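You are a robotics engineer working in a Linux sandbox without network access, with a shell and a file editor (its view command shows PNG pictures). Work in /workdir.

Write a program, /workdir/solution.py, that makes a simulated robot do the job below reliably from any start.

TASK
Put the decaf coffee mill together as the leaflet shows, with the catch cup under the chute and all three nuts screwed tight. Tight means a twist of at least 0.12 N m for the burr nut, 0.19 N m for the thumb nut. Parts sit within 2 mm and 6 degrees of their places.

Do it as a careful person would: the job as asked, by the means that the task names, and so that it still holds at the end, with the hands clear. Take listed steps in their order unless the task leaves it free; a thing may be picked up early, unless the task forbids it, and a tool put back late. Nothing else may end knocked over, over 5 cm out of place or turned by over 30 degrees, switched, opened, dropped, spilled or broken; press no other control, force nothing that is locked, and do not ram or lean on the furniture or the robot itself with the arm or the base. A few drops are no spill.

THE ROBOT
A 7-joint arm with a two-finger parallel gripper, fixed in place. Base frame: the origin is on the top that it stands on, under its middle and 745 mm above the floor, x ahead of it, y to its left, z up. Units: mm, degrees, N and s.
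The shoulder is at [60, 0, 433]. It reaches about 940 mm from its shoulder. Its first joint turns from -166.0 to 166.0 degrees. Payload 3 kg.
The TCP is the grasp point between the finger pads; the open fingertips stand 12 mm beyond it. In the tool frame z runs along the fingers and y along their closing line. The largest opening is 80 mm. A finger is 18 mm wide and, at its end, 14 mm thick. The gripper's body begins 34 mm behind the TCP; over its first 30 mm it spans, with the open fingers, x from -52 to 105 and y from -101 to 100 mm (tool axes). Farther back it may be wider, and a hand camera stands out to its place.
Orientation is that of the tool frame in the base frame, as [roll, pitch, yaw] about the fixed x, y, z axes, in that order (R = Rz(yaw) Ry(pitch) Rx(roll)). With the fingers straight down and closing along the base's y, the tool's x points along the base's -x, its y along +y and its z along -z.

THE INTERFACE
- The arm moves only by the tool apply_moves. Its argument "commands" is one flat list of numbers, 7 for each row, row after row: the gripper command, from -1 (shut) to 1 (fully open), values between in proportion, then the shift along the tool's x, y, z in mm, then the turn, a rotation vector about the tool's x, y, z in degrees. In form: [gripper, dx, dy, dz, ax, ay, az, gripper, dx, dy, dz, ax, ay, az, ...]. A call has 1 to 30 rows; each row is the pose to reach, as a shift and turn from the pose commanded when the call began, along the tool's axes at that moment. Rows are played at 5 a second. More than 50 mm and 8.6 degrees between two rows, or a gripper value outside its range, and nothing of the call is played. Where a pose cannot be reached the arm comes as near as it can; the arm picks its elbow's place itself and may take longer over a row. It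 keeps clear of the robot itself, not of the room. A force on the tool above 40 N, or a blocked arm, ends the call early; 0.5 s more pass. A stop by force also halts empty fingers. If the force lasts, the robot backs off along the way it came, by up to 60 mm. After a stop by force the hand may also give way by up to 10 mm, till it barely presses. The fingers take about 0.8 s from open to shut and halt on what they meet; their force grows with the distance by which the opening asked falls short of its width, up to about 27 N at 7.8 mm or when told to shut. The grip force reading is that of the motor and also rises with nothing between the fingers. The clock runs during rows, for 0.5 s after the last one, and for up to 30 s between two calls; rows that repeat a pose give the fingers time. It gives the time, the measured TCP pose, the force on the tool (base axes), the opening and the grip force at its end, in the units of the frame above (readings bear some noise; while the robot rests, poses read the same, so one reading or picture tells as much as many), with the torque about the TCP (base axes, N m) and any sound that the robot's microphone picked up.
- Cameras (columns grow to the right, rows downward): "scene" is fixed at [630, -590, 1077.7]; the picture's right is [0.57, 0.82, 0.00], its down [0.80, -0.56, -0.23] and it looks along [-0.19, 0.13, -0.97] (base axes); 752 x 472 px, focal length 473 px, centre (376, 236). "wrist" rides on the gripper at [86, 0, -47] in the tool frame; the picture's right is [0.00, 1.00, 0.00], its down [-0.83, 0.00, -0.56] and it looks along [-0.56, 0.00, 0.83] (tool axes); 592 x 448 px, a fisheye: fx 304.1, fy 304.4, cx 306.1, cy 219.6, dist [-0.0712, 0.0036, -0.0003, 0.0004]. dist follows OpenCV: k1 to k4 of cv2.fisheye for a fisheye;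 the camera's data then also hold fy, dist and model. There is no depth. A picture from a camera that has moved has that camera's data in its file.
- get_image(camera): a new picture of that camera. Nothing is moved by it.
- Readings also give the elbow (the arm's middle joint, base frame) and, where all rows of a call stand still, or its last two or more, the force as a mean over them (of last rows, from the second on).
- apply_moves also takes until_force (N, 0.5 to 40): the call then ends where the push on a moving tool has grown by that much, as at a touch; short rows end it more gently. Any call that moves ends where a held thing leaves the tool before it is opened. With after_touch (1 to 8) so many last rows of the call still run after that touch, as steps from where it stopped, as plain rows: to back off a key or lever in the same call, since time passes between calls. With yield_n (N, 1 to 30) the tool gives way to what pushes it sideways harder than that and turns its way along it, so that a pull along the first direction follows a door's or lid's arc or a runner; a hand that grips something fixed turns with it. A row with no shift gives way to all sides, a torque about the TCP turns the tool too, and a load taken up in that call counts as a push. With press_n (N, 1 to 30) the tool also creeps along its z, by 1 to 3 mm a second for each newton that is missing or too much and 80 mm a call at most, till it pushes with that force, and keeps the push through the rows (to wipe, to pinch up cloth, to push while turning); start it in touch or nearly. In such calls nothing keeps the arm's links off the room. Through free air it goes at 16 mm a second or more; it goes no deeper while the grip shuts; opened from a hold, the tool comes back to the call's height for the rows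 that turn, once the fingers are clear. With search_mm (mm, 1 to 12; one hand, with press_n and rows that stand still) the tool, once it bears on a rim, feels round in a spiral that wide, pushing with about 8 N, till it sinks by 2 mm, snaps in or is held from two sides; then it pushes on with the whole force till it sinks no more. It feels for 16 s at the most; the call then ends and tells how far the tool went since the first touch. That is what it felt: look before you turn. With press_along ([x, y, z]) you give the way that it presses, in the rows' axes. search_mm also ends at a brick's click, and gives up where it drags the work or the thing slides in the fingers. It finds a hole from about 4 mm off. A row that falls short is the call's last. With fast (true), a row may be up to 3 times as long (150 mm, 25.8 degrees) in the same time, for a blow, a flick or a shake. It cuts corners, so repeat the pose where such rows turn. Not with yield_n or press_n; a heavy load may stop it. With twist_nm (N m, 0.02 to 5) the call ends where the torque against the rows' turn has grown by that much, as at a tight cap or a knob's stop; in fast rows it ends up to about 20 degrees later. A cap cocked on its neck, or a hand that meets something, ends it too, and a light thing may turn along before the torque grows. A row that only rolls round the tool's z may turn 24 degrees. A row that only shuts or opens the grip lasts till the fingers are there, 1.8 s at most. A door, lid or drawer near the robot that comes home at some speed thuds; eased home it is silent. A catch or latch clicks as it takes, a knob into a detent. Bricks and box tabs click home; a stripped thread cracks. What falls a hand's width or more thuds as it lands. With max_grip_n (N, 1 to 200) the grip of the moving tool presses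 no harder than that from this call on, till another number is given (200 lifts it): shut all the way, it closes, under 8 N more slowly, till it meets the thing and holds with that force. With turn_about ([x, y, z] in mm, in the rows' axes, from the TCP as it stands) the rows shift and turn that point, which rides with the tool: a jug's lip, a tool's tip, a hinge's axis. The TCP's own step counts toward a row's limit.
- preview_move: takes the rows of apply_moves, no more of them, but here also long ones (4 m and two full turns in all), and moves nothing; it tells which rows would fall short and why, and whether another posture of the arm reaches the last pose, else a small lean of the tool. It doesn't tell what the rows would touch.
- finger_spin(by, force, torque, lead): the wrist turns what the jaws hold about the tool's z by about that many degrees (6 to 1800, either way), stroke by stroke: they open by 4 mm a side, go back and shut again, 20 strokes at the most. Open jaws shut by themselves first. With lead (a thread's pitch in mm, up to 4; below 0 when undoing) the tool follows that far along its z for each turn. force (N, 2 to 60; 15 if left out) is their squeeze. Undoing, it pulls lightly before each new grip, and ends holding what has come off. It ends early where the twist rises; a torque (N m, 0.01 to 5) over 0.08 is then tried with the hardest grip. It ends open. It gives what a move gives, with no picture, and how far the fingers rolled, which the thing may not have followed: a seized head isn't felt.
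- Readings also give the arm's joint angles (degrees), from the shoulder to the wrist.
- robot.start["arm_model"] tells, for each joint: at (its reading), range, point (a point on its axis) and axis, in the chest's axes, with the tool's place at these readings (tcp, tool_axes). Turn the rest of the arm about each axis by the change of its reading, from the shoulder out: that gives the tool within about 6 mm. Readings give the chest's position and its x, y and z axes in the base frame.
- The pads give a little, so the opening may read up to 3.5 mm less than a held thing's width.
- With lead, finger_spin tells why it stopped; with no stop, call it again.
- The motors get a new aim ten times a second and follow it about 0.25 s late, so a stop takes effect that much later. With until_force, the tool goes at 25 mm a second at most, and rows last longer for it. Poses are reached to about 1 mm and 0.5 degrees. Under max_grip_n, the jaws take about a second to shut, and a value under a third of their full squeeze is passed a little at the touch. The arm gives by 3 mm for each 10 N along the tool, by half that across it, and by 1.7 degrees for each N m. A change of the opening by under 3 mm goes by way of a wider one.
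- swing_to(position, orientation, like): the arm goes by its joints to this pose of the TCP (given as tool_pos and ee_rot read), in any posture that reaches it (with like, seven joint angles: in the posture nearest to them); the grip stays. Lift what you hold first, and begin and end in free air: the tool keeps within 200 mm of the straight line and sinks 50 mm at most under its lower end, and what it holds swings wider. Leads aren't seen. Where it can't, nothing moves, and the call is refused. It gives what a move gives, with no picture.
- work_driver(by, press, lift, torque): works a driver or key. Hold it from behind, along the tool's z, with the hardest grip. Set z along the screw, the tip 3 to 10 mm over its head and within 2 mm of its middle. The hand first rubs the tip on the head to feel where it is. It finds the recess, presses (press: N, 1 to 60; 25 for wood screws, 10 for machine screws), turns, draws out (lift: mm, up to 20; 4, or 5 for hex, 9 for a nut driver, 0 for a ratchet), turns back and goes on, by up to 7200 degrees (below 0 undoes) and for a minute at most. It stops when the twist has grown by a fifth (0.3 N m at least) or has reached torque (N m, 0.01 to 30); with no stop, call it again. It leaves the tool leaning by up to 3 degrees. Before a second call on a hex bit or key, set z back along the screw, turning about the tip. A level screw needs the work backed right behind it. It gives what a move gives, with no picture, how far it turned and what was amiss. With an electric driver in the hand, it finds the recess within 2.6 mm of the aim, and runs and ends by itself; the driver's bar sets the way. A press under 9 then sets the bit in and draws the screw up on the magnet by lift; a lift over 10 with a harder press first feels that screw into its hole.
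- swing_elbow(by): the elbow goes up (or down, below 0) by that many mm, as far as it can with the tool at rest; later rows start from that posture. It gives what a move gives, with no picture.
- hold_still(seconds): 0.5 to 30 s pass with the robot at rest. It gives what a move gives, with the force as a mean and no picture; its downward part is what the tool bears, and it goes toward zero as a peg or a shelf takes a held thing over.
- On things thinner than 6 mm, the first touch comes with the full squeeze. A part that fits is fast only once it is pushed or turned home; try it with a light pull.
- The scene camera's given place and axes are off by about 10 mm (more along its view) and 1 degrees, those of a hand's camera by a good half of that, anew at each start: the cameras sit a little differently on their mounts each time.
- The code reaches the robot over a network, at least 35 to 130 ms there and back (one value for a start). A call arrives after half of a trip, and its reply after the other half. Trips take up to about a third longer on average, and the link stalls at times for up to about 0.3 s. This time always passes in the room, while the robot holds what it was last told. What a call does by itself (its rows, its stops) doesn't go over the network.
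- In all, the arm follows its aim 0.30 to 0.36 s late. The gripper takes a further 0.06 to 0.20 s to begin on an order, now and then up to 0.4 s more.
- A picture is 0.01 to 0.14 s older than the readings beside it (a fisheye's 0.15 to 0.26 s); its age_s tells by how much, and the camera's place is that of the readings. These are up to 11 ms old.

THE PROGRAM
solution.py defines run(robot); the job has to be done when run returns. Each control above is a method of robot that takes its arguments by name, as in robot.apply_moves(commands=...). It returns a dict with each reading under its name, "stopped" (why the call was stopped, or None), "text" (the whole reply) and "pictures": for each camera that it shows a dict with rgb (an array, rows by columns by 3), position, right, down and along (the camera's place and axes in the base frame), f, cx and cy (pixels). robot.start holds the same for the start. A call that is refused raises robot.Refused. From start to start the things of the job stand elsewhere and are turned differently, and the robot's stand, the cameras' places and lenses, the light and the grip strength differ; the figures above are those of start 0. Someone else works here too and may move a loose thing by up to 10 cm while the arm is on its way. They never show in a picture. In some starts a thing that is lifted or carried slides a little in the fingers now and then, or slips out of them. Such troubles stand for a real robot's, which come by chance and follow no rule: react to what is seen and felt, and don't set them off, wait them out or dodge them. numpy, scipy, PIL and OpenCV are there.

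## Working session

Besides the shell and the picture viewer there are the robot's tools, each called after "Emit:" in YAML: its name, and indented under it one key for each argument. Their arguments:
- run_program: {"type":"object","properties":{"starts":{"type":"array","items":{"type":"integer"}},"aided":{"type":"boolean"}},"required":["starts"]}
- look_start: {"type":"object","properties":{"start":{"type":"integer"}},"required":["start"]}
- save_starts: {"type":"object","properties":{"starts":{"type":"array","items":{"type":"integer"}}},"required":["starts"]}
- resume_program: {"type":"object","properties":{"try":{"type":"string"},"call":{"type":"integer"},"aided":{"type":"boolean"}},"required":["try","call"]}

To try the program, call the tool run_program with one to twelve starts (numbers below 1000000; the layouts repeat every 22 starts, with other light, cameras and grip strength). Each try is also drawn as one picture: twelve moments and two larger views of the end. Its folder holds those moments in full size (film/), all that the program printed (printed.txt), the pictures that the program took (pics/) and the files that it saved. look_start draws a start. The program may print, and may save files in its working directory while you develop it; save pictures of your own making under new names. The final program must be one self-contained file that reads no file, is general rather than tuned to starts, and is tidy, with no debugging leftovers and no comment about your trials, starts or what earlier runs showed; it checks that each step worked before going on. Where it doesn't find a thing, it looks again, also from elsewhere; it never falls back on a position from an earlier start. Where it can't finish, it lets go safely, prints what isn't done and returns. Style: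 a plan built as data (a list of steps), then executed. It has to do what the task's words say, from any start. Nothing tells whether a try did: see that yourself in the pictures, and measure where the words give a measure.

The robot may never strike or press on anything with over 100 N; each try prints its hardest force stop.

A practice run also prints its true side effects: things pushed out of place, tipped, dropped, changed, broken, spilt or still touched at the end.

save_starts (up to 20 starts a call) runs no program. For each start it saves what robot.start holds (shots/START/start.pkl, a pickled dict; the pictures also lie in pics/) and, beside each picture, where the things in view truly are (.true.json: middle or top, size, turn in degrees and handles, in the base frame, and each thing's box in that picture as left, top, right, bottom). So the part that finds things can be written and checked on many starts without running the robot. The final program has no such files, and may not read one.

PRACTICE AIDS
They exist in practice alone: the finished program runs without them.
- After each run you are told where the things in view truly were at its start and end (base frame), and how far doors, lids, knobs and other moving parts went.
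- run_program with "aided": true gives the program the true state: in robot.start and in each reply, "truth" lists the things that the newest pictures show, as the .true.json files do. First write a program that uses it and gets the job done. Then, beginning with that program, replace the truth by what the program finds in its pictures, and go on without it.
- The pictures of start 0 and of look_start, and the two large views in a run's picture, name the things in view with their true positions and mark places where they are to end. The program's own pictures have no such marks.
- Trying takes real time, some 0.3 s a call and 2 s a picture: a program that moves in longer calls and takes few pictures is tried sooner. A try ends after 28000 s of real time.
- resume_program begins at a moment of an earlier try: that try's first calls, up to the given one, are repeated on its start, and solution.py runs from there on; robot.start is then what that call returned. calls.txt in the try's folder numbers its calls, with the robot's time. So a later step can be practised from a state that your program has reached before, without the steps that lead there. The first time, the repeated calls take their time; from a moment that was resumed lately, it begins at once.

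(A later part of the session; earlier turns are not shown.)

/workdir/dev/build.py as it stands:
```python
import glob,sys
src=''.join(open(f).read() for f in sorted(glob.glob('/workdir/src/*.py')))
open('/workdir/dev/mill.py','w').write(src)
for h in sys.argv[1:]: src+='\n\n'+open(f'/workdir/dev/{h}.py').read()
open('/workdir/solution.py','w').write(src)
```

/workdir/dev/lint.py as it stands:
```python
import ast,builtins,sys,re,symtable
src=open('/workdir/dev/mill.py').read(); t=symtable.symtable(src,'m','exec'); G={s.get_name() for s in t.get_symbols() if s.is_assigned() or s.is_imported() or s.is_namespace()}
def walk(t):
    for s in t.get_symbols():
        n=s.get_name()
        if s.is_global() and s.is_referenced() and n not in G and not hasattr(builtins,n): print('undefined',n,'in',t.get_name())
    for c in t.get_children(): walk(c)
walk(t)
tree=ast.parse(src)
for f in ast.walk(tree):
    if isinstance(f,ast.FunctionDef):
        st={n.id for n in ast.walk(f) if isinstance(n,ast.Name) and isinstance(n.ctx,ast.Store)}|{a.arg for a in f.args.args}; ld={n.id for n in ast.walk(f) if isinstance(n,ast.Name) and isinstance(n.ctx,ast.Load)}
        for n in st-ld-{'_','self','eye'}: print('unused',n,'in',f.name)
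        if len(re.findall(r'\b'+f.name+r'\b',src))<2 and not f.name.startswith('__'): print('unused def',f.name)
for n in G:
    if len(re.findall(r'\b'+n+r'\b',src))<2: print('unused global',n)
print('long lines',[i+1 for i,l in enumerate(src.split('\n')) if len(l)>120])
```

```bash
cd /workdir && cat src/i_hands.py
```

```text
# ---------------------------------------------------------------------------------------------
# Handling the parts
# ---------------------------------------------------------------------------------------------

class Assembler:
    """Carries out the steps, and checks each by touch and sight."""

    ATTEMPTS = 14
    HOVER = 18           # the height over its entry at which a part is looked at
    THINNEST = 10        # no part is held with less of an opening
    SQUEEZE, TOUCH, PUSH, PULL = 26, 5, 8, 14        # N
    PITCH, TWIST_RESERVE = 1.25, 0.08                # mm a turn, N m

    def __init__(self, robot):
        self.workplace = Workplace(robot)
        self.arm, self.finder = self.workplace.arm, Finder(self.workplace)
        self.lift = None         # the way along which the latest part was lifted

    def seat(self, step):
        return Part(step.kind, self.workplace.mill @ pose(step.seat))

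    def holding(self):
        lost = self.arm.opening < self.THINNEST or "left the tool" in self.arm.stopped
        return self.workplace.load is not None and not lost

    def prepare(self, plan):
        """Finds the parts, and fetches out those that the growing mill would shut in."""
        workplace, finder = self.workplace, self.finder

        @functools.cache
        def shut_in(part):
            earlier = itertools.takewhile(lambda step: step.kind is not part.kind, plan)
            obstacles = workplace.obstacles(workplace.loose) + [self.seat(step) for step in earlier]
            return not Planner(workplace, part, obstacles).within_reach()

        finder.take_stock()
        for _ in range(self.ATTEMPTS):
            finder.recover()
            part = first(filter(shut_in, reversed(workplace.loose)))
            if part is None:
                break
            with self.attempt():
                self.rearrange(finder.examine(part))

    def carry_out(self, step):
        workplace, finder, seat, part = self.workplace, self.finder, self.seat(step), None
        workplace.tried.clear()
        for _ in range(self.ATTEMPTS):
            part = part or finder.find(step.kind)
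            finder.last_seen, fastened = None, not step.twist
            way = Planner(workplace, part).direct(seat, step.entry - step.seat[2] + self.HOVER, step.twist > 0)
            with self.attempt():
                if way is None:
                    self.rearrange(part)
                elif step.twist and norm(part.middle - seat.middle) < step.thread + 2:
                    self.take(part, *way[:2], screwed_on=True)
                    self.set_down()
                else:
                    self.take(part, *way[:2])
                    self.put_on(step, way[2])
                    fastened = True
            part = None
            if finder.last_seen is not None and norm((finder.last_seen - seat.middle)[:2]) < 30:
                part = self.look_at_seat(step, [workplace.view()])
            if part and fastened and self.sits(part, step):
                workplace.built.append(seat)
                finder.last_seen = None
                return
            workplace.loose[:0] = filter(None, [part])
        raise Trouble(f"the {step.kind.name} could not be put on")

    @contextlib.contextmanager
    def attempt(self):
        """After a trouble in it, the hand is emptied so that the work can go on."""
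        try:
            yield
        except Trouble as trouble:
            print("Trouble:", trouble)
            self.empty_hand()

    def rearrange(self, part, clear_way=True):
        """Sets the part down where it can be taken better, or else a neighbour that is in the way."""
        workplace = self.workplace
        if part is None:
            return
        way = Planner(workplace, part).by_parking() or Nook(workplace, part, workplace.obstacles([part]), 3).access()
        if way is None:
            way = Nook(workplace, part, workplace.obstacles(workplace.loose), 0).access()
            if way is None:
                raise Trouble(f"the {part.kind.name} can't be taken")
            gaps = {other: clearance([other], way[1].way, *hand_balls(way[1].opening, 4), 30)
                    for other in workplace.loose if other is not part}
            gaps = {other: min(gap, workplace.arm_gap(way[1].joints, [other])) for other, gap in gaps.items()}
            if min(gaps.values(), default=0) < 0:
                if not clear_way:
                    raise Trouble(f"the {part.kind.name} is hemmed in")
                self.rearrange(self.finder.examine(min(gaps, key=gaps.get)), False)
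                return
        self.take(part, *way[:2], slack=80)
        self.set_down()

    def take(self, part, hold, pick, slack=3.5, screwed_on=False):
        """Grips and lifts the part. The grip may be wider or narrower than planned by `slack`."""
        workplace, arm, name = self.workplace, self.arm, part.kind.name
        workplace.tried.append(pick.joints)
        arm.grip(pick.opening)
        workplace.travel(pick.way[-1], pick.joints)
        if len(pick.way) > 7:
            self.reach_in(pick.way[6:], name)
        way = pose(self.last_look(part)) @ pick.way
        self.reach_in(way, name)
        arm.grip(0, self.SQUEEZE)
        if abs(arm.opening - hold.width + 1) > slack or not self.THINNEST < arm.opening < pick.opening - 1:
            arm.grip(pick.opening)
            self.back_out(way)
            raise Trouble(f"the fingers missed the {name}")
        workplace.loose.remove(part)
        workplace.load = Part(part.kind, nudge(offset(arm.tool, way[0]) * (1, 0, 1, 0, 1, 0)) @ pick.held)
        if screwed_on:
            self.unscrew()
            way = np.array([pose(up * Z) @ arm.aim for up in range(0, 40, 8)])
        self.lift = way
        arm.follow(way[1:], until_force=self.PULL)
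        if arm.stopped and self.holding():
            self.let_go(pick.opening)
            self.back_out(way)
            raise Trouble(f"the {name} did not come along")
        self.look_in_hand()

    def last_look(self, part):
        """How far the part seems shifted from close by. Nothing can be told if it is hidden from there."""
        view, screens = self.workplace.view(), self.workplace.screens([part])
        if view.shows(carry(part.frame, part.kind.skin), screens).mean() < 0.5:
            return np.zeros(3)
        seen = part.fitted([view], screens=screens, stiffness=(30, 30, 1e5, 1e5, 1e5, 30))
        if seen.score < FAINT:
            raise Trouble(f"the {part.kind.name} is no longer where it was")
        return seen.middle - part.middle

    def reach_in(self, way, name):
        """Follows the way to its first pose, and backs out if the hand meets something before that."""
        arm = self.arm
        arm.follow(way[norm(way[:, :3, 3] - arm.tool[:3, 3]).argmin()::-1], until_force=self.TOUCH)
        if arm.stopped and norm(offset(arm.tool, way[0])[:3]) > 2:
            self.back_out(way)
            raise Trouble(f"the hand met something on its way to the {name}")

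    def back_out(self, way):
        self.arm.follow(way[norm(way[:, :3, 3] - self.arm.tool[:3, 3]).argmin():])

    def look_in_hand(self):
        """Finds how the part sits in the fingers now. Returns the picture."""
        workplace, kind = self.workplace, self.workplace.load.kind
        view = workplace.view()
        if not self.holding():
            raise Trouble(f"the {kind.name} slipped out of the fingers")
        seen = as_held(view, Part(kind, self.arm.tool @ workplace.load.frame), self.arm.tool)
        workplace.load = Part(kind, inverse(self.arm.tool) @ seen.frame)
        return view

    def put_on(self, step, put):
        workplace, arm, name = self.workplace, self.arm, step.kind.name
        workplace.tried.append(put.joints)
        workplace.travel(put.way[-1], put.joints)
        for _ in range(3):
            view = self.look_in_hand()
            planned, load = put.way[0] @ put.held, Part(step.kind, put.way[0] @ workplace.load.frame)
            frame = min(likenesses(load), key=lambda frame: norm(offset(frame, planned)[3:]))
            held = inverse(put.way[0]) @ frame
            if angle_between(frame[:3, 2], Z) > (3 if step.twist else 8) or step.twist and abs(held[0, 3]) > 2:
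                raise Trouble(f"the {name} sits askew in the fingers")
            shift = level_shift(view, Body(MILL, workplace.mill), workplace.built + [Part(step.kind, arm.tool @ held)])
            upright = planned if step.kind.keyed else aligning(frame[:3, 2], Z) @ frame
            goal = pose(carry(workplace.mill, step.seat) + shift + step.thread * Z, upright[:3, :3])
            if self.let_down(goal @ inverse(held), step.entry - step.seat[2] - step.thread):
                break
            arm.rise(put.way[-1, 2, 3] - arm.aim[2, 3])
        else:
            raise Trouble(f"the {name} does not go down to its seat")
        try:
            workplace.load, self.finder.last_seen = None, goal[:3, 3]
            if step.twist:
                self.screw(step)
            else:
                arm.grip(put.opening)
        finally:
            arm.rise(put.way[-1, 2, 3] - arm.aim[2, 3])

    def let_down(self, goal, depth):
        """Lowers the tool to the goal, feeling for the way where the part bears on a rim. Tells
        whether it got there with the part."""
        arm = self.arm
        arm.line(pose((depth + 3) * Z) @ goal, 4, until_force=self.TOUCH)
        for feel in (True, True, False):
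            arm.line(pose((goal[2, 3] - 4 - arm.aim[2, 3]) * Z) @ arm.aim, 2, until_force=self.TOUCH)
            if arm.tool[2, 3] - goal[2, 3] < 2.2 or not self.holding():
                return self.holding()
            if feel:
                arm.press_down(self.PUSH, search_mm=4)
                arm.rise(0.3 * max(arm.force[2], 0))
        return False

    def screw(self, step):
        """Runs the nut down in three goes to a turn short of its seat, and then on until it is tight."""
        arm, torque = self.arm, step.twist + self.TWIST_RESERVE
        for go in range(8):
            arm.spin(120 * (step.thread / self.PITCH - 1) if go < 3 else 900, self.PITCH, torque)
            if "torque asked" in arm.stopped or go >= 3 and self.stands(torque):
                return
        raise Trouble(f"the {step.kind.name} does not get tight")

    def stands(self, torque):
        """Whether the nut between the open fingers stands that twist."""
        arm, opening = self.arm, self.arm.opening
        arm.line(arm.aim @ turn(Z, -30))
        arm.grip(0)
        arm.follow([arm.aim @ turn(Z, angle) for angle in range(1, 31)], twist_nm=torque)
        stood = "twist" in arm.stopped
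        arm.grip(opening)
        return stood

    def unscrew(self):
        """Undoes the nut in the fingers until it comes off."""
        width = self.arm.opening
        for _ in range(5):
            self.arm.spin(-900, -self.PITCH, 0.5)
            if self.arm.opening < width + 2:
                break
        self.arm.grip(0, self.SQUEEZE)

    def sits(self, part, step, slack=0):
        miss = part.middle - self.seat(step).middle
        return norm(miss[:2]) < step.play + slack and abs(miss[2]) < 2 + slack and part.tilt < 4 + slack

    def look_at_seat(self, step, views):
        """The step's part as it sits at or over its seat, or None. In doubt, it looks from more sides."""
        workplace, seat = self.workplace, self.seat(step)
        shifts = np.arange(-2, step.entry - step.seat[2] + 3, 0.5)[:, None] * Z
        for last in (False, True):
            if last:
                workplace.loose.append(seat.moved(pose(shifts[-1])))
                views = views + workplace.look_round(seat.middle, 160, 3, 40, workplace.screens())
                workplace.loose.pop()
            scores = edge_score(views, seat, shifts, screens=workplace.screens()) - norm(shifts) / 500
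            seen = seat.moved(pose(shifts[scores.argmax()])).fitted(
                views, screens=workplace.screens(), stiffness=(100, 100, 3, 30, 30, 3))
            if seen.score > 0.55 and (last or self.sits(seen, step)):
                return seen
        return None

    def still_holds(self, step):
        """Looks whether the part of a finished step still sits at its place."""
        workplace, seat = self.workplace, self.seat(step)
        built = min(workplace.built, key=lambda part: norm(part.middle - seat.middle))
        views = workplace.look_round(seat.middle, 170, 2, 35, [built])
        workplace.built.remove(built)
        seen = self.look_at_seat(step, views + [workplace.view()] * (not views))
        sits = seen is not None and self.sits(seen, step, 0.8)
        (workplace.built if sits else workplace.loose).append(seat)
        return sits

    def set_down(self):
        """Sets the held part down at a roomy place on the board."""
        workplace, arm, load = self.workplace, self.arm, self.workplace.load
        put = Planner(workplace, Part(load.kind, arm.tool @ load.frame)).parking()
        if put is None:
            raise Trouble(f"there is no room to set the {load.kind.name} down")
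        workplace.tried.append(put.joints)
        workplace.travel(put.way[-1], put.joints)
        self.look_in_hand()
        arm.line(pose(15 * Z) @ put.way[0], 5, until_force=3)
        if not arm.stopped:
            arm.line(pose(-6 * Z) @ put.way[0], 1, until_force=3)
        self.let_go(put.opening)
        arm.line(put.way[-1], 5)

    def let_go(self, opening):
        workplace, arm = self.workplace, self.arm
        part = Part(workplace.load.kind, arm.tool @ workplace.load.frame)
        arm.grip(opening)
        workplace.load, self.finder.last_seen = None, part.middle
        workplace.loose.insert(0, part)

    def empty_hand(self):
        """Sets down what the hand still holds: on the board, or else where it came from or right below."""
        workplace, arm = self.workplace, self.arm
        for _ in range(3):
            arm.rest(1)
            if self.holding():
                with contextlib.suppress(Trouble):
                    self.set_down()
        if self.holding():
            way = self.lift
            if norm(offset(arm.tool, way[-1])) > 5:
                way = np.array([pose(-down * Z) @ arm.aim for down in np.linspace(arm.aim[2, 3], 0, 30)])
            arm.follow(way[::-1], until_force=3)
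            self.let_go(arm.opening + 8)
            self.back_out(way)
        elif workplace.load is not None:
            workplace.load, self.finder.last_seen = None, arm.tool[:3, 3]

    def withdraw(self):
        """Takes the hand clear of the work."""
        workplace = self.workplace
        if workplace.mill is not None:
            with contextlib.suppress(Trouble):
                self.empty_hand()
                workplace.look_at(carry(workplace.mill, (0, -40, 150)), 330, slant=30, but=workplace.screens())
```

```bash
cd /workdir && sed -i 's/stood = "twist" in arm.stopped/stood = "torque grew" in arm.stopped/' src/i_hands.py && cat dev/h_x1.py && grep -n "def spin" -A14 src/f_arm.py && grep -n "def grip" -A14 src/f_arm.py && grep -n "def follow" -A40 src/f_arm.py && sed -n 700,712p runs/024_start41/calls.txt | cut -c1-200
```

```text
def run(robot):
    a=Assembler(robot); a.arm.asked=a.arm.opening
    for _ in range(2): say(a.stands(0.27))
211:    def spin(self, by, lead, torque):
212-        self.call("finger_spin", np.eye(4), by=by, lead=lead, torque=torque)
213-        self.asked = self.opening
214-
215-    def grip(self, opening, force=200):
216-        self.asked = float(np.clip(opening, 0, 80))
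217-        self.play([np.zeros(6)] * 2, max_grip_n=force)
218-
219-    def rest(self, seconds):
220-        self.call("hold_still", self.aim, seconds=seconds)
221-
222-    def picture(self, camera="wrist"):
223-        self.rest(0.5)
224-        return self.robot.get_image(camera=camera)["pictures"][camera]
215:    def grip(self, opening, force=200):
216-        self.asked = float(np.clip(opening, 0, 80))
217-        self.play([np.zeros(6)] * 2, max_grip_n=force)
218-
219-    def rest(self, seconds):
220-        self.call("hold_still", self.aim, seconds=seconds)
221-
222-    def picture(self, camera="wrist"):
223-        self.rest(0.5)
224-        return self.robot.get_image(camera=camera)["pictures"][camera]
197:    def follow(self, poses, **options):
198-        self.play([offset(self.aim, tool) for tool in poses], **options)
199-
200-    def rise(self, by):
201-        self.line(pose(by * Z) @ self.aim)
202-
203-    def swing(self, goal, joints):
204-        angles = Rotation.from_matrix(goal[:3, :3]).as_euler("xyz", degrees=True)
205-        place = into(self.bias, goal[:3, 3])
206-        self.call("swing_to", goal, position=place.tolist(), orientation=angles.tolist(), like=joints.tolist())
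207-
208-    def press_down(self, force, **options):
209-        self.play([np.zeros(6)] * 5, press_n=force, press_along=(-self.tool[2, :3]).tolist(), **options)
210-
211-    def spin(self, by, lead, torque):
212-        self.call("finger_spin", np.eye(4), by=by, lead=lead, torque=torque)
213-        self.asked = self.opening
214-
215-    def grip(self, opening, force=200):
216-        self.asked = float(np.clip(opening, 0, 80))
217-        self.play([np.zeros(6)] * 2, max_grip_n=force)
218-
219-    def rest(self, seconds):
220-        self.call("hold_still", self.aim, seconds=seconds)
221-
222-    def picture(self, camera="wrist"):
223-        self.rest(0.5)
224-        return self.robot.get_image(camera=camera)["pictures"][camera]
700 1729.0 s swing_to
701 1730.0 s hold_still
702 1730.1 s get_image
703 1731.9 s apply_moves
704 1733.7 s apply_moves
705 1793.6 s finger_spin
706 1864.5 s finger_spin
707 1930.6 s finger_spin
708 1993.6 s finger_spin
709 2065.4 s finger_spin
710 2132.2 s finger_spin
711 2196.4 s finger_spin
712 2197.7 s apply_moves
```

```bash
cd /workdir && python3 dev/build.py h_log h_x1 && grep -n "finger_spin" runs/024_start41/log.txt | cut -c1-260 | tail -12
```

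```text
(no output)
```

Emit:
resume_program:
  try: "024_start41"
  call: 706

```text
start 41: the program ran to its end; ended at 1891 s after 8 calls; force stops 0; side effects: none; picture: runs/026_start41/film.png
truly, at the start (base frame, mm): catch cup middle [616.0, 58.0, 43.0], turned -131.0 degrees; sweeper wheel middle [583.0, 164.0, 15.0], turned -152.0 degrees; cone burr middle [567.0, -201.0, 22.0], turned -130.0 degrees; burr chamber middle [526.0, -93.0, 28.0], turned -98.0 degrees; ring burr middle [295.0, -24.0, 17.0], turned 159.0 degrees; bridge plate middle [279.0, 124.0, 28.0], turned 135.0 degrees; spring middle [536.0, 84.0, 35.0], turned -172.0 degrees; spring middle [411.0, 146.0, 35.0], turned -41.0 degrees; hopper middle [201.0, 216.0, 52.0], turned 135.0 degrees; hopper lid middle [374.0, 368.0, 25.0], turned 41.0 degrees; burr nut middle [656.0, -133.0, 20.0], turned -65.0 degrees; thumb nut middle [231.0, 46.0, 7.0], turned 106.0 degrees; thumb nut middle [443.0, 301.0, 10.0], turned -97.0 degrees; mill base middle [425.0, 36.0, 100.0], turned 135.0 degrees; coffee mill leaflet middle [397.0, -355.0, 133.0], turned 127.0 degrees; blue parts board middle [453.0, 64.0, 14.0], turned 135.0 degrees
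truly, at the end (base frame, mm): catch cup middle [454.0, 65.0, 58.0], turned -86.0 degrees; burr chamber middle [415.0, 27.0, 136.0], turned 135.0 degrees; ring burr middle [402.0, 14.0, 155.0], turned 158.0 degrees; bridge plate middle [404.0, 14.0, 170.0], turned -45.0 degrees; spring middle [372.0, 45.0, 143.0], turned 137.0 degrees; hopper middle [201.0, 216.0, 52.0], turned 135.0 degrees; hopper lid middle [376.0, 370.0, 24.0], turned 40.0 degrees; burr nut middle [403.0, 14.0, 170.0], turned -172.0 degrees; thumb nut middle [434.0, -17.0, 181.0], turned 44.0 degrees; thumb nut middle [372.0, 45.0, 182.0], turned -67.0 degrees; mill base middle [425.0, 36.0, 100.0], turned 135.0 degrees; blue parts board middle [453.0, 64.0, 14.0], turned 135.0 degrees; coffee mill leaflet middle [397.0, -355.0, 133.0], turned 127.0 degrees
False
False
```

Emit:
resume_program:
  try: "024_start41"
  call: 708

```text
start 41: the program ran to its end; ended at 2006 s after 8 calls; force stops 0; side effects: none; picture: runs/027_start41/film.png
truly, at the start (base frame, mm): catch cup middle [616.0, 58.0, 43.0], turned -131.0 degrees; sweeper wheel middle [583.0, 164.0, 15.0], turned -152.0 degrees; cone burr middle [567.0, -201.0, 22.0], turned -130.0 degrees; burr chamber middle [526.0, -93.0, 28.0], turned -98.0 degrees; ring burr middle [295.0, -24.0, 17.0], turned 159.0 degrees; bridge plate middle [279.0, 124.0, 28.0], turned 135.0 degrees; spring middle [536.0, 84.0, 35.0], turned -172.0 degrees; spring middle [411.0, 146.0, 35.0], turned -41.0 degrees; hopper middle [201.0, 216.0, 52.0], turned 135.0 degrees; hopper lid middle [374.0, 368.0, 25.0], turned 41.0 degrees; burr nut middle [656.0, -133.0, 20.0], turned -65.0 degrees; thumb nut middle [231.0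, 46.0, 7.0], turned 106.0 degrees; thumb nut middle [443.0, 301.0, 10.0], turned -97.0 degrees; mill base middle [425.0, 36.0, 100.0], turned 135.0 degrees; coffee mill leaflet middle [397.0, -355.0, 133.0], turned 127.0 degrees; blue parts board middle [453.0, 64.0, 14.0], turned 135.0 degrees
truly, at the end (base frame, mm): catch cup middle [454.0, 65.0, 58.0], turned -87.0 degrees; burr chamber middle [415.0, 27.0, 136.0], turned 135.0 degrees; ring burr middle [402.0, 14.0, 155.0], turned 158.0 degrees; bridge plate middle [404.0, 14.0, 170.0], turned -46.0 degrees; spring middle [372.0, 45.0, 143.0], turned 137.0 degrees; hopper middle [201.0, 216.0, 52.0], turned 135.0 degrees; hopper lid middle [376.0, 370.0, 24.0], turned 40.0 degrees; burr nut middle [403.0, 14.0, 170.0], turned -172.0 degrees; thumb nut middle [434.0, -17.0, 181.0], turned 44.0 degrees; thumb nut middle [372.0, 46.0, 181.0], turned -74.0 degrees; mill base middle [425.0, 36.0, 100.0], turned 135.0 degrees; blue parts board middle [453.0, 64.0, 14.0], turned 135.0 degrees; coffee mill leaflet middle [397.0, -355.0, 133.0], turned 127.0 degrees
True
True
```

```bash
cd /workdir && ls runs/024_start41; grep -n -i "spin" runs/024_start41/log.txt | cut -c1-300 | tail -22; python3 dev/lint.py
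```

```text
calls.txt
film
film.png
hands.pkl
log.txt
pics
printed.txt
solution.py
states.pkl
long lines []
```

```bash
cd /workdir && python3 dev/build.py && wc solution.py src/*.py && cat src/a_geometry.py src/b_models.py src/j_plan.py
```

```text
  2244  13585 114364 solution.py
   301   1591  12233 src/a_geometry.py
    59    453   3082 src/b_models.py
    76    577   4205 src/c_parts.py
   295   1835  15389 src/d_sight.py
   230   1478  12536 src/e_find.py
   224   1349  11423 src/f_arm.py
   350   2111  18741 src/g_cell.py
   348   2389  19462 src/h_grasp.py
   310   1486  14898 src/i_hands.py
    51    316   2395 src/j_plan.py
  4488  27170 228728 total
"""Puts the decaf coffee mill together.

Every thing has a small geometric model. Its outline is fitted to the hand camera's pictures to
tell where it lies, on the table or in the fingers; the same models keep the arm clear of things.
Lengths are in mm; a pose is a 4 x 4 matrix.
"""
import contextlib
import functools
import itertools
from dataclasses import dataclass

import cv2
import numpy as np
from scipy import ndimage
from scipy.sparse.csgraph import dijkstra
from scipy.spatial import ConvexHull, KDTree
from scipy.spatial.transform import Rotation

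X, Y, Z = np.eye(3)


def first(results):
    """The first of the results that is not None, if any."""
    return next((result for result in results if result is not None), None)


# ---------------------------------------------------------------------------------------------
# Geometry
# ---------------------------------------------------------------------------------------------

def norm(v):
    return np.sqrt(np.einsum("...i,...i", v, v))


def unit(v):
    return np.asarray(v, float) / np.maximum(norm(v), 1e-12)[..., None]


def angle_between(a, b):
    return np.degrees(np.arccos(np.clip(np.sum(unit(a) * unit(b), axis=-1), -1, 1)))


def heading(degrees):
    a = np.radians(degrees)
    return np.stack([np.cos(a), np.sin(a), 0 * a], axis=-1)


def bearing(v):
    return np.degrees(np.arctan2(v[1], v[0]))


def pose(place=(0, 0, 0), axes=None):
    result = np.eye(4)
    result[:3, 3] = place
    if axes is not None:
        result[:3, :3] = axes
    return result


def turn(axis, degrees=1.0):
    return pose(axes=Rotation.from_rotvec(np.multiply(axis, degrees), degrees=True).as_matrix())


def motions(turns, pivots, shifts):
    """Many motions at once: each a turn (a rotation vector in degrees) about a pivot, then a shift."""
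    rotation = Rotation.from_rotvec(turns, degrees=True)
    result = np.tile(np.eye(4), (len(turns), 1, 1))
    result[:, :3, :3], result[:, :3, 3] = rotation.as_matrix(), pivots + shifts - rotation.apply(pivots)
    return result


def inverse(frame):
    return pose(-frame[:3, :3].T @ frame[:3, 3], frame[:3, :3].T)


def carry(frame, points):
    return np.asarray(points) @ frame[:3, :3].T + frame[:3, 3]


def into(frame, points):
    return (np.asarray(points) - frame[:3, 3]) @ frame[:3, :3]


def nudge(six):
    """The pose given by a shift and a rotation vector in degrees."""
    return pose(six[:3]) @ turn(six[3:])


def offset(start, end):
    """The shift and rotation vector that lead from one pose to another, in the first one's axes."""
    step = inverse(start) @ end
    return np.r_[step[:3, 3], Rotation.from_matrix(step[:3, :3]).as_rotvec(degrees=True)]


def aligning(a, b):
    """The shortest turn that takes direction a to direction b."""
    axis = np.cross(a, b)
    if norm(axis) < 1e-9:
        axis = np.cross(a, X if abs(a[0]) < 0.9 else Y)
    return turn(unit(axis), angle_between(a, b))


def spaced(length, step):
    count = max(int(round(length / step)), 1)
    return (np.arange(count) + 0.5) / count


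def around(half, step):
    return np.arange(-round(half / step), round(half / step) + 1) * step


def lattice(*ranges):
    """All points with the given x, y and z."""
    return np.stack(np.meshgrid(*ranges, indexing="ij"), axis=-1).astype(float)


class Round:
    """A solid of revolution about z. Its profile of (radius, height) runs anticlockwise."""

    def __init__(self, profile, at=(0, 0, 0), frame=None):
        self.frame = pose(at) if frame is None else frame
        self.start = np.array(profile, float)
        self.run = np.roll(self.start, -1, axis=0) - self.start
        self.radius = self.start[:, 0].max()
        self.low, self.high = self.start[:, 1].min(), self.start[:, 1].max()
        self.middle = carry(self.frame, [0, 0, (self.low + self.high) / 2])
        self.reach = np.hypot(self.radius, (self.high - self.low) / 2)

    def edges(self, eye, step):
        """Points and directions along the rims and along the flanks' silhouettes."""
        eye = into(self.frame, eye)
        points, along = [], []
        for (r, z), (dr, dz) in zip(self.start, self.run):
            if r > 0:
                out = heading(360 * spaced(max(2 * np.pi * r, 8 * step), step))
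                points.append(r * out + z * Z)
                along.append(np.cross(Z, out))
            if dz > 0 and r + dr / 2 > 0:
                cosine = (r + dr / dz * (eye[2] - z)) / max(norm(eye[:2]), 1e-6)
                if abs(cosine) < 0.98:
                    for side in (-1, 1):
                        out = heading(bearing(eye) + side * np.degrees(np.arccos(cosine)))
                        line = dr * out + dz * Z
                        share = spaced(norm(line), step)[:, None]
                        points.append(r * out + z * Z + share * line)
                        along.append(np.tile(unit(line), (len(share), 1)))
        return carry(self.frame, np.vstack(points)), np.vstack(along) @ self.frame[:3, :3].T

    def hit(self, eye, rays):
        """How many of its own lengths each ray from the eye runs before it meets the solid."""
        eye, rays = into(self.frame, eye), rays @ self.frame[:3, :3]
        (r, z), (dr, dz) = self.start.T[..., None], self.run.T[..., None]
        flat = dz == 0
        slope = dr / np.where(flat, 1, dz)
        r0, r1 = r + slope * (eye[2] - z), slope * rays[:, 2]
        aa, ab, bb = np.sum(rays[:, :2] ** 2, axis=1), rays[:, :2] @ eye[:2], eye[:2] @ eye[:2]
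        a, b, c = aa - r1 * r1, ab - r0 * r1, bb - r0 * r0
        with np.errstate(all="ignore"):
            root = np.sqrt(b * b - a * c)
            t = np.where(flat, (z - eye[2]) / rays[:, 2], np.stack([-b - root, -b + root]) / a)
            share = np.where(flat, (np.sqrt(aa * t * t + 2 * ab * t + bb) - r) / dr,
                             (eye[2] + t * rays[:, 2] - z) / dz)
            return np.where((share >= 0) & (share <= 1) & (t > 0), t, np.inf).min(axis=(0, 1))

    def distance(self, points):
        """Distance from the surface, below zero inside."""
        local = into(self.frame, points)
        r = norm(local[:, :2]) - self.start[:, :1]
        z = local[:, 2] - self.start[:, 1:]
        dr, dz = self.run.T[..., None]
        share = np.clip((r * dr + z * dz) / (dr * dr + dz * dz), 0, 1)
        skin = self.start[:, 0] + self.run[:, 0] / 2 > 0
        gap = np.hypot(r - share * dr, z - share * dz)[skin].min(axis=0)
        crossings = ((z >= 0) != (z >= dz)) & ((r * dz - z * dr) * dz < 0)
        return np.where(crossings.sum(axis=0) % 2, -gap, gap)


def cylinder(radius, low, high, at=(0, 0, 0), frame=None):
    return Round([(0, low), (radius, low), (radius, high), (0, high)], at, frame)


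def tube(inner, outer, low, high, at=(0, 0, 0)):
    return Round([(inner, low), (outer, low), (outer, high), (inner, high)], at)


class Box:
    """A block between two corners, with round holes (x, y, radius) along z."""

    def __init__(self, low, high, frame=np.eye(4), holes=()):
        self.frame = frame @ pose(np.add(low, high) / 2)
        self.half = np.abs(np.subtract(high, low)) / 2
        self.middle, self.reach, self.holes = self.frame[:3, 3], norm(self.half), holes

    def edges(self, eye, step):
        points, along = [], []
        for k, a, b in itertools.product(range(3), (-1, 1), (-1, 1)):
            share = 2 * spaced(2 * self.half[k], step)[:, None] - 1
            points.append((np.roll([0, a, b], k) + share * np.roll(X, k)) * self.half)
            along.append(np.tile(np.roll(X, k), (len(share), 1)))
        for x, y, r in self.holes:
            out = heading(360 * spaced(max(2 * np.pi * r, 8 * step), step))
            points.append(r * out + (x, y, self.half[2]))
            along.append(np.cross(Z, out))
        return carry(self.frame, np.vstack(points)), np.vstack(along) @ self.frame[:3, :3].T

    def hit(self, eye, rays):
        eye, rays = into(self.frame, eye), rays @ self.frame[:3, :3] + 1e-12
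        a, b = (-self.half - eye) / rays, (self.half - eye) / rays
        enter, leave = np.minimum(a, b).max(axis=1), np.maximum(a, b).min(axis=1)
        return np.where((enter < leave) & (enter > 0), enter, np.inf)

    def distance(self, points):
        local = into(self.frame, points)
        gap = np.abs(local) - self.half
        gap = norm(np.maximum(gap, 0)) + np.minimum(gap.max(axis=1), 0)
        for x, y, r in self.holes:
            gap = np.maximum(gap, r - norm(local[:, :2] - (x, y)))
        return gap


class Hollow(Box):
    """All that lies outside a block."""

    def distance(self, points):
        return np.min(self.half - np.abs(into(self.frame, points)), axis=1)


class Prism(Box):
    """A convex profile of (y, z), anticlockwise, drawn out along x."""

    def __init__(self, profile, half_width):
        super().__init__((-half_width, *np.min(profile, axis=0)), (half_width, *np.max(profile, axis=0)))
        corners = np.insert(profile, 0, 0, axis=1) - self.middle
        runs, side = np.roll(corners, -1, axis=0) - corners, half_width * X
        self.normals = np.vstack([unit(np.cross(runs, X)), X, -X])
        self.levels = np.sum(self.normals * np.vstack([corners, side, -side]), axis=1)
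        self.lines = [*zip(corners - side, runs), *zip(corners + side, runs), *((c - side, 2 * side) for c in corners)]

    def edges(self, eye, step):
        points, along = zip(*[(start + share * run, unit(run)) for start, run in self.lines
                              for share in spaced(norm(run), step)])
        return carry(self.frame, points), np.array(along)

    def hit(self, eye, rays):
        rate = rays @ self.normals.T + 1e-12
        t = (self.levels - self.normals @ into(self.frame, eye)) / rate
        enter, leave = np.where(rate < 0, t, -np.inf).max(axis=1), np.where(rate > 0, t, np.inf).min(axis=1)
        return np.where((enter < leave) & (enter > 0), enter, np.inf)

    def distance(self, points):
        beyond = into(self.frame, points) @ self.normals.T - self.levels
        return np.maximum(super().distance(points), beyond.max(axis=1))


class Coil(Round):
    """A right-handed coil of wire, wound closer at its ends."""

    def __init__(self, radius, wire, height, turns):
        super().__init__([(radius - wire, 0), (radius + wire, 0), (radius + wire, height), (radius - wire, height)])
        self.wire, self.turns = wire, turns

    def edges(self, eye, step):
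        radius = self.radius - self.wire
        share = spaced(2 * np.pi * radius * self.turns, 1.5 * step)
        out = heading(360 * self.turns * share)
        core = radius * out + np.interp(share, (0, 0.13, 0.87, 1), (0.012, 0.07, 0.915, 0.975))[:, None] * self.high * Z
        along = unit(2 * np.pi * radius * np.cross(Z, out) + self.high / self.turns * Z)
        aside = self.wire * unit(np.cross(along, core - eye))
        return np.vstack([core - aside, core + aside]), np.vstack([along, along])

    def hit(self, eye, rays):
        return super().hit(eye, rays) + 5 * self.wire / norm(rays)


def hidden(solids, eye, points):
    """Which points the solids hide from the eye."""
    rays = points - eye
    first = np.min([solid.hit(eye, rays) for solid in solids], axis=0)
    return (1 - first) * norm(rays) > 0.4


def outline(solids, eye, step):
    """The edges of the solids that the eye sees: points and directions."""
    points, along = map(np.vstack, zip(*[solid.edges(eye, step) for solid in solids]))
    seen = ~hidden(solids, eye, points)
    return points[seen], along[seen]


def skin(solids, step):
    """Points all over the solids' surfaces."""
    points = []
    for solid in solids:
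        if isinstance(solid, Box):
            grid = lattice(*[np.linspace(-1, 1, int(2 * half / step) + 2) for half in solid.half])
            local = grid[np.abs(grid).max(axis=-1) == 1] * solid.half
        else:
            local = np.vstack([r * heading(360 * spaced(2 * np.pi * r + 3 * step, step)) + z * Z
                               for start, run in zip(solid.start, solid.run)
                               for r, z in np.linspace(start, start + run, int(norm(run) / step) + 1, False)])
        points.append(carry(solid.frame, local))
    return np.vstack(points)


# ---------------------------------------------------------------------------------------------
# Models of the things
# ---------------------------------------------------------------------------------------------

# The mill's frame: the origin is on the table under the shaft, x runs along the board, and the
# cup stands toward -y.
BOARD_TOP, BASE_TOP, DECK_TOP, BOSS_TOP, SHAFT_TOP, POST_TOP = 12, 24, 120, 125, 176, 187
POST_X, CUP_Y = 44, -72
BOARD_MIDDLE, BOARD_HALF = np.array([0, -70, 0]), np.array([349.5, 149.5, 0])
WORKSPACE = [(-700, -600, 0), (650, 400, 2000)]        # beyond it and the robot's own plate, walls may stand


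def stud(x, top):
    return Round([(0, DECK_TOP), (4, DECK_TOP), (3.9, top - 1.7), (2.9, top), (0, top)], (x, 0, 0))


BOARD = [Box(BOARD_MIDDLE - BOARD_HALF, BOARD_MIDDLE + BOARD_HALF + BOARD_TOP * Z)]
PEGS = [cylinder(radius, BOARD_TOP, top, (x, y, 0)) for x, y, radius, top in (
    (-125, 0, 3.5, 19), (-125, -70, 3.5, 24), (-125, -140, 3.5, 19), (125, -75, 3.5, 27),
    (185, -75, 3.5, 27), (125, -145, 3.5, 19), (185, -145, 3.5, 19), (285, 10, 12.5, 20))]
RESTS = [Box((x - 4, -15, BOARD_TOP), (x + 4, 35, 24)) for x in (135, 195)]
MILL = [
    Box((-59.7, -111.5, BOARD_TOP), (59.7, 49.7, BASE_TOP)),
    tube(27, 30.6, BASE_TOP, 27.2, (0, CUP_Y, 0)),
    cylinder(37.9, BASE_TOP, 112.5),
    Box((-57.4, -35.5, 112.5), (57.4, 35.5, DECK_TOP - 0.6)),
    cylinder(22.7, DECK_TOP, BOSS_TOP - 0.3),
    stud(0, SHAFT_TOP), stud(-POST_X, POST_TOP), stud(POST_X, POST_TOP),
    Box((11, -35.7, DECK_TOP), (16, -30.7, 129)), Box((-16, -35.7, DECK_TOP), (-11, -30.7, 129)),
]
SWITCH = [cylinder(7.5, 36, 42, frame=pose(73 * Z) @ turn(Y, 90))]
LEAFLET = [Box((-210, 0, 0), (210, 303, -3), pose((0, -96, 3)) @ turn(X, 60))]
LEAFLET_STAND = [Prism([(-99, 0), (100, 0), (56, 269)], 211)]
ROBOT_PLATE = [Box((-187, -130.5, 67.5), (147.5, 216, 102)), cylinder(105, 0, 67.5)]
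ROBOT_MAST = Round([(0, 100), (45, 100), (45, 125), (25, 130), (25, 1200), (0, 1200)], (-158, 172, 0))
ROBOT_TRUNK = [Round([(0, 100), (73, 100), (62, 240), (62, 480), (0, 480)], (60, 0, 0)), ROBOT_MAST,
               Box((-100, -97, 100), (90, 97, 130))]

# In the tool's frame.
HAND_CAMERA = pose((86, 0, -46.6)) @ turn(Y, -34.23) @ turn(Z, 90)
HAND_BODY = [
    Box((-18, -100, -34), (18, 100, -96)),
    *(Box((0, -99, 0), (18, 99, -58), turn(Z, side) @ pose(-39 * Z) @ turn(Y, -6.5)) for side in (0, 180)),
    Box((-29, -40, -72), (29, 40, -104)), Box((-12, -104, -70), (12, -40, -126)), Box((-52, -17, -46), (-24, 17, -84)),
    Box((-15, -14, -3), (15, 14, -29), HAND_CAMERA), Box((0, -6, -6), (66, 6, 6), pose((28, 0, -92)) @ turn(Y, -26)),
]


def fingers(opening):
    """Pad, crank and root of each finger."""
    solids = []
    for side in (turn(Z, 0), turn(Z, 180)):
        face = side @ pose((0, opening / 2, 0))
        solids += [Box((-9, 0, -6), (9, 14.5, 12), face),
                   Box((-10, -4, 0), (10, 3.5, -21), face @ pose((0, 12, -6)) @ turn(X, 31)),
                   Box((-10.5, 11, -22), (10.5, 26.5, -34), face)]
    return solids


# ---------------------------------------------------------------------------------------------
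# The plan
# ---------------------------------------------------------------------------------------------

@dataclass
class Step:
    """One part to put on. Places and heights are in the mill's frame."""
    words: str
    kind: Kind
    seat: tuple          # where the middle of its underside belongs
    entry: float         # the height from which its underside is let down slowly
    play: float = 2      # how far aside of its seat it may be seen
    thread: float = 0    # for a nut: how far it is screwed down
    twist: float = 0     # and how tight it has to be, in N m


PLAN = [
    Step("set the catch cup into its ring", CUP, (0, CUP_Y, 27), 30, play=1.3),
    Step("slide the sweeper wheel onto the shaft", SWEEPER, (0, 0, 126), SHAFT_TOP),
    Step("slide the cone burr onto the shaft", CONE, (0, 0, 142), SHAFT_TOP),
    Step("screw the burr nut onto the shaft", BURR_NUT, (0, 0, 162.2), SHAFT_TOP, thread=8, twist=0.12),
    Step("set the burr chamber on, its chute over the cup", CHAMBER, (0, 0, DECK_TOP), 178),
    Step("set the ring burr into the chamber", RING, (0, 0, 144), 178),
    Step("slide a spring onto the left post", SPRING, (-POST_X, 0, DECK_TOP), POST_TOP),
    Step("slide a spring onto the right post", SPRING, (POST_X, 0, DECK_TOP), POST_TOP),
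    Step("slide the bridge plate onto both posts", PLATE, (0, 0, 166), POST_TOP),
    Step("screw a thumb nut onto the left post", THUMB_NUT, (-POST_X, 0, 174), POST_TOP, thread=8, twist=0.19),
    Step("screw a thumb nut onto the right post", THUMB_NUT, (POST_X, 0, 174), POST_TOP, thread=8, twist=0.19),
    Step("set the hopper into the bridge plate", HOPPER, (0, 0, 167), 188),
    Step("put the lid on the hopper", LID, (0, 0, 239), 247),
]


def run(robot):
    assembler, to_do = Assembler(robot), list(PLAN)
    try:
        assembler.prepare(PLAN)
        for _ in range(2):
            while to_do:
                assembler.carry_out(to_do[0])
                print("Done:", to_do.pop(0).words)
            to_do = [step for step in PLAN if step.kind in (CUP, LID) and not assembler.still_holds(step)]
            if not to_do:
                break
    except Trouble as trouble:
        print("Stopped:", trouble)
    assembler.withdraw()
    for step in to_do:
        print("Not done:", step.words)
```

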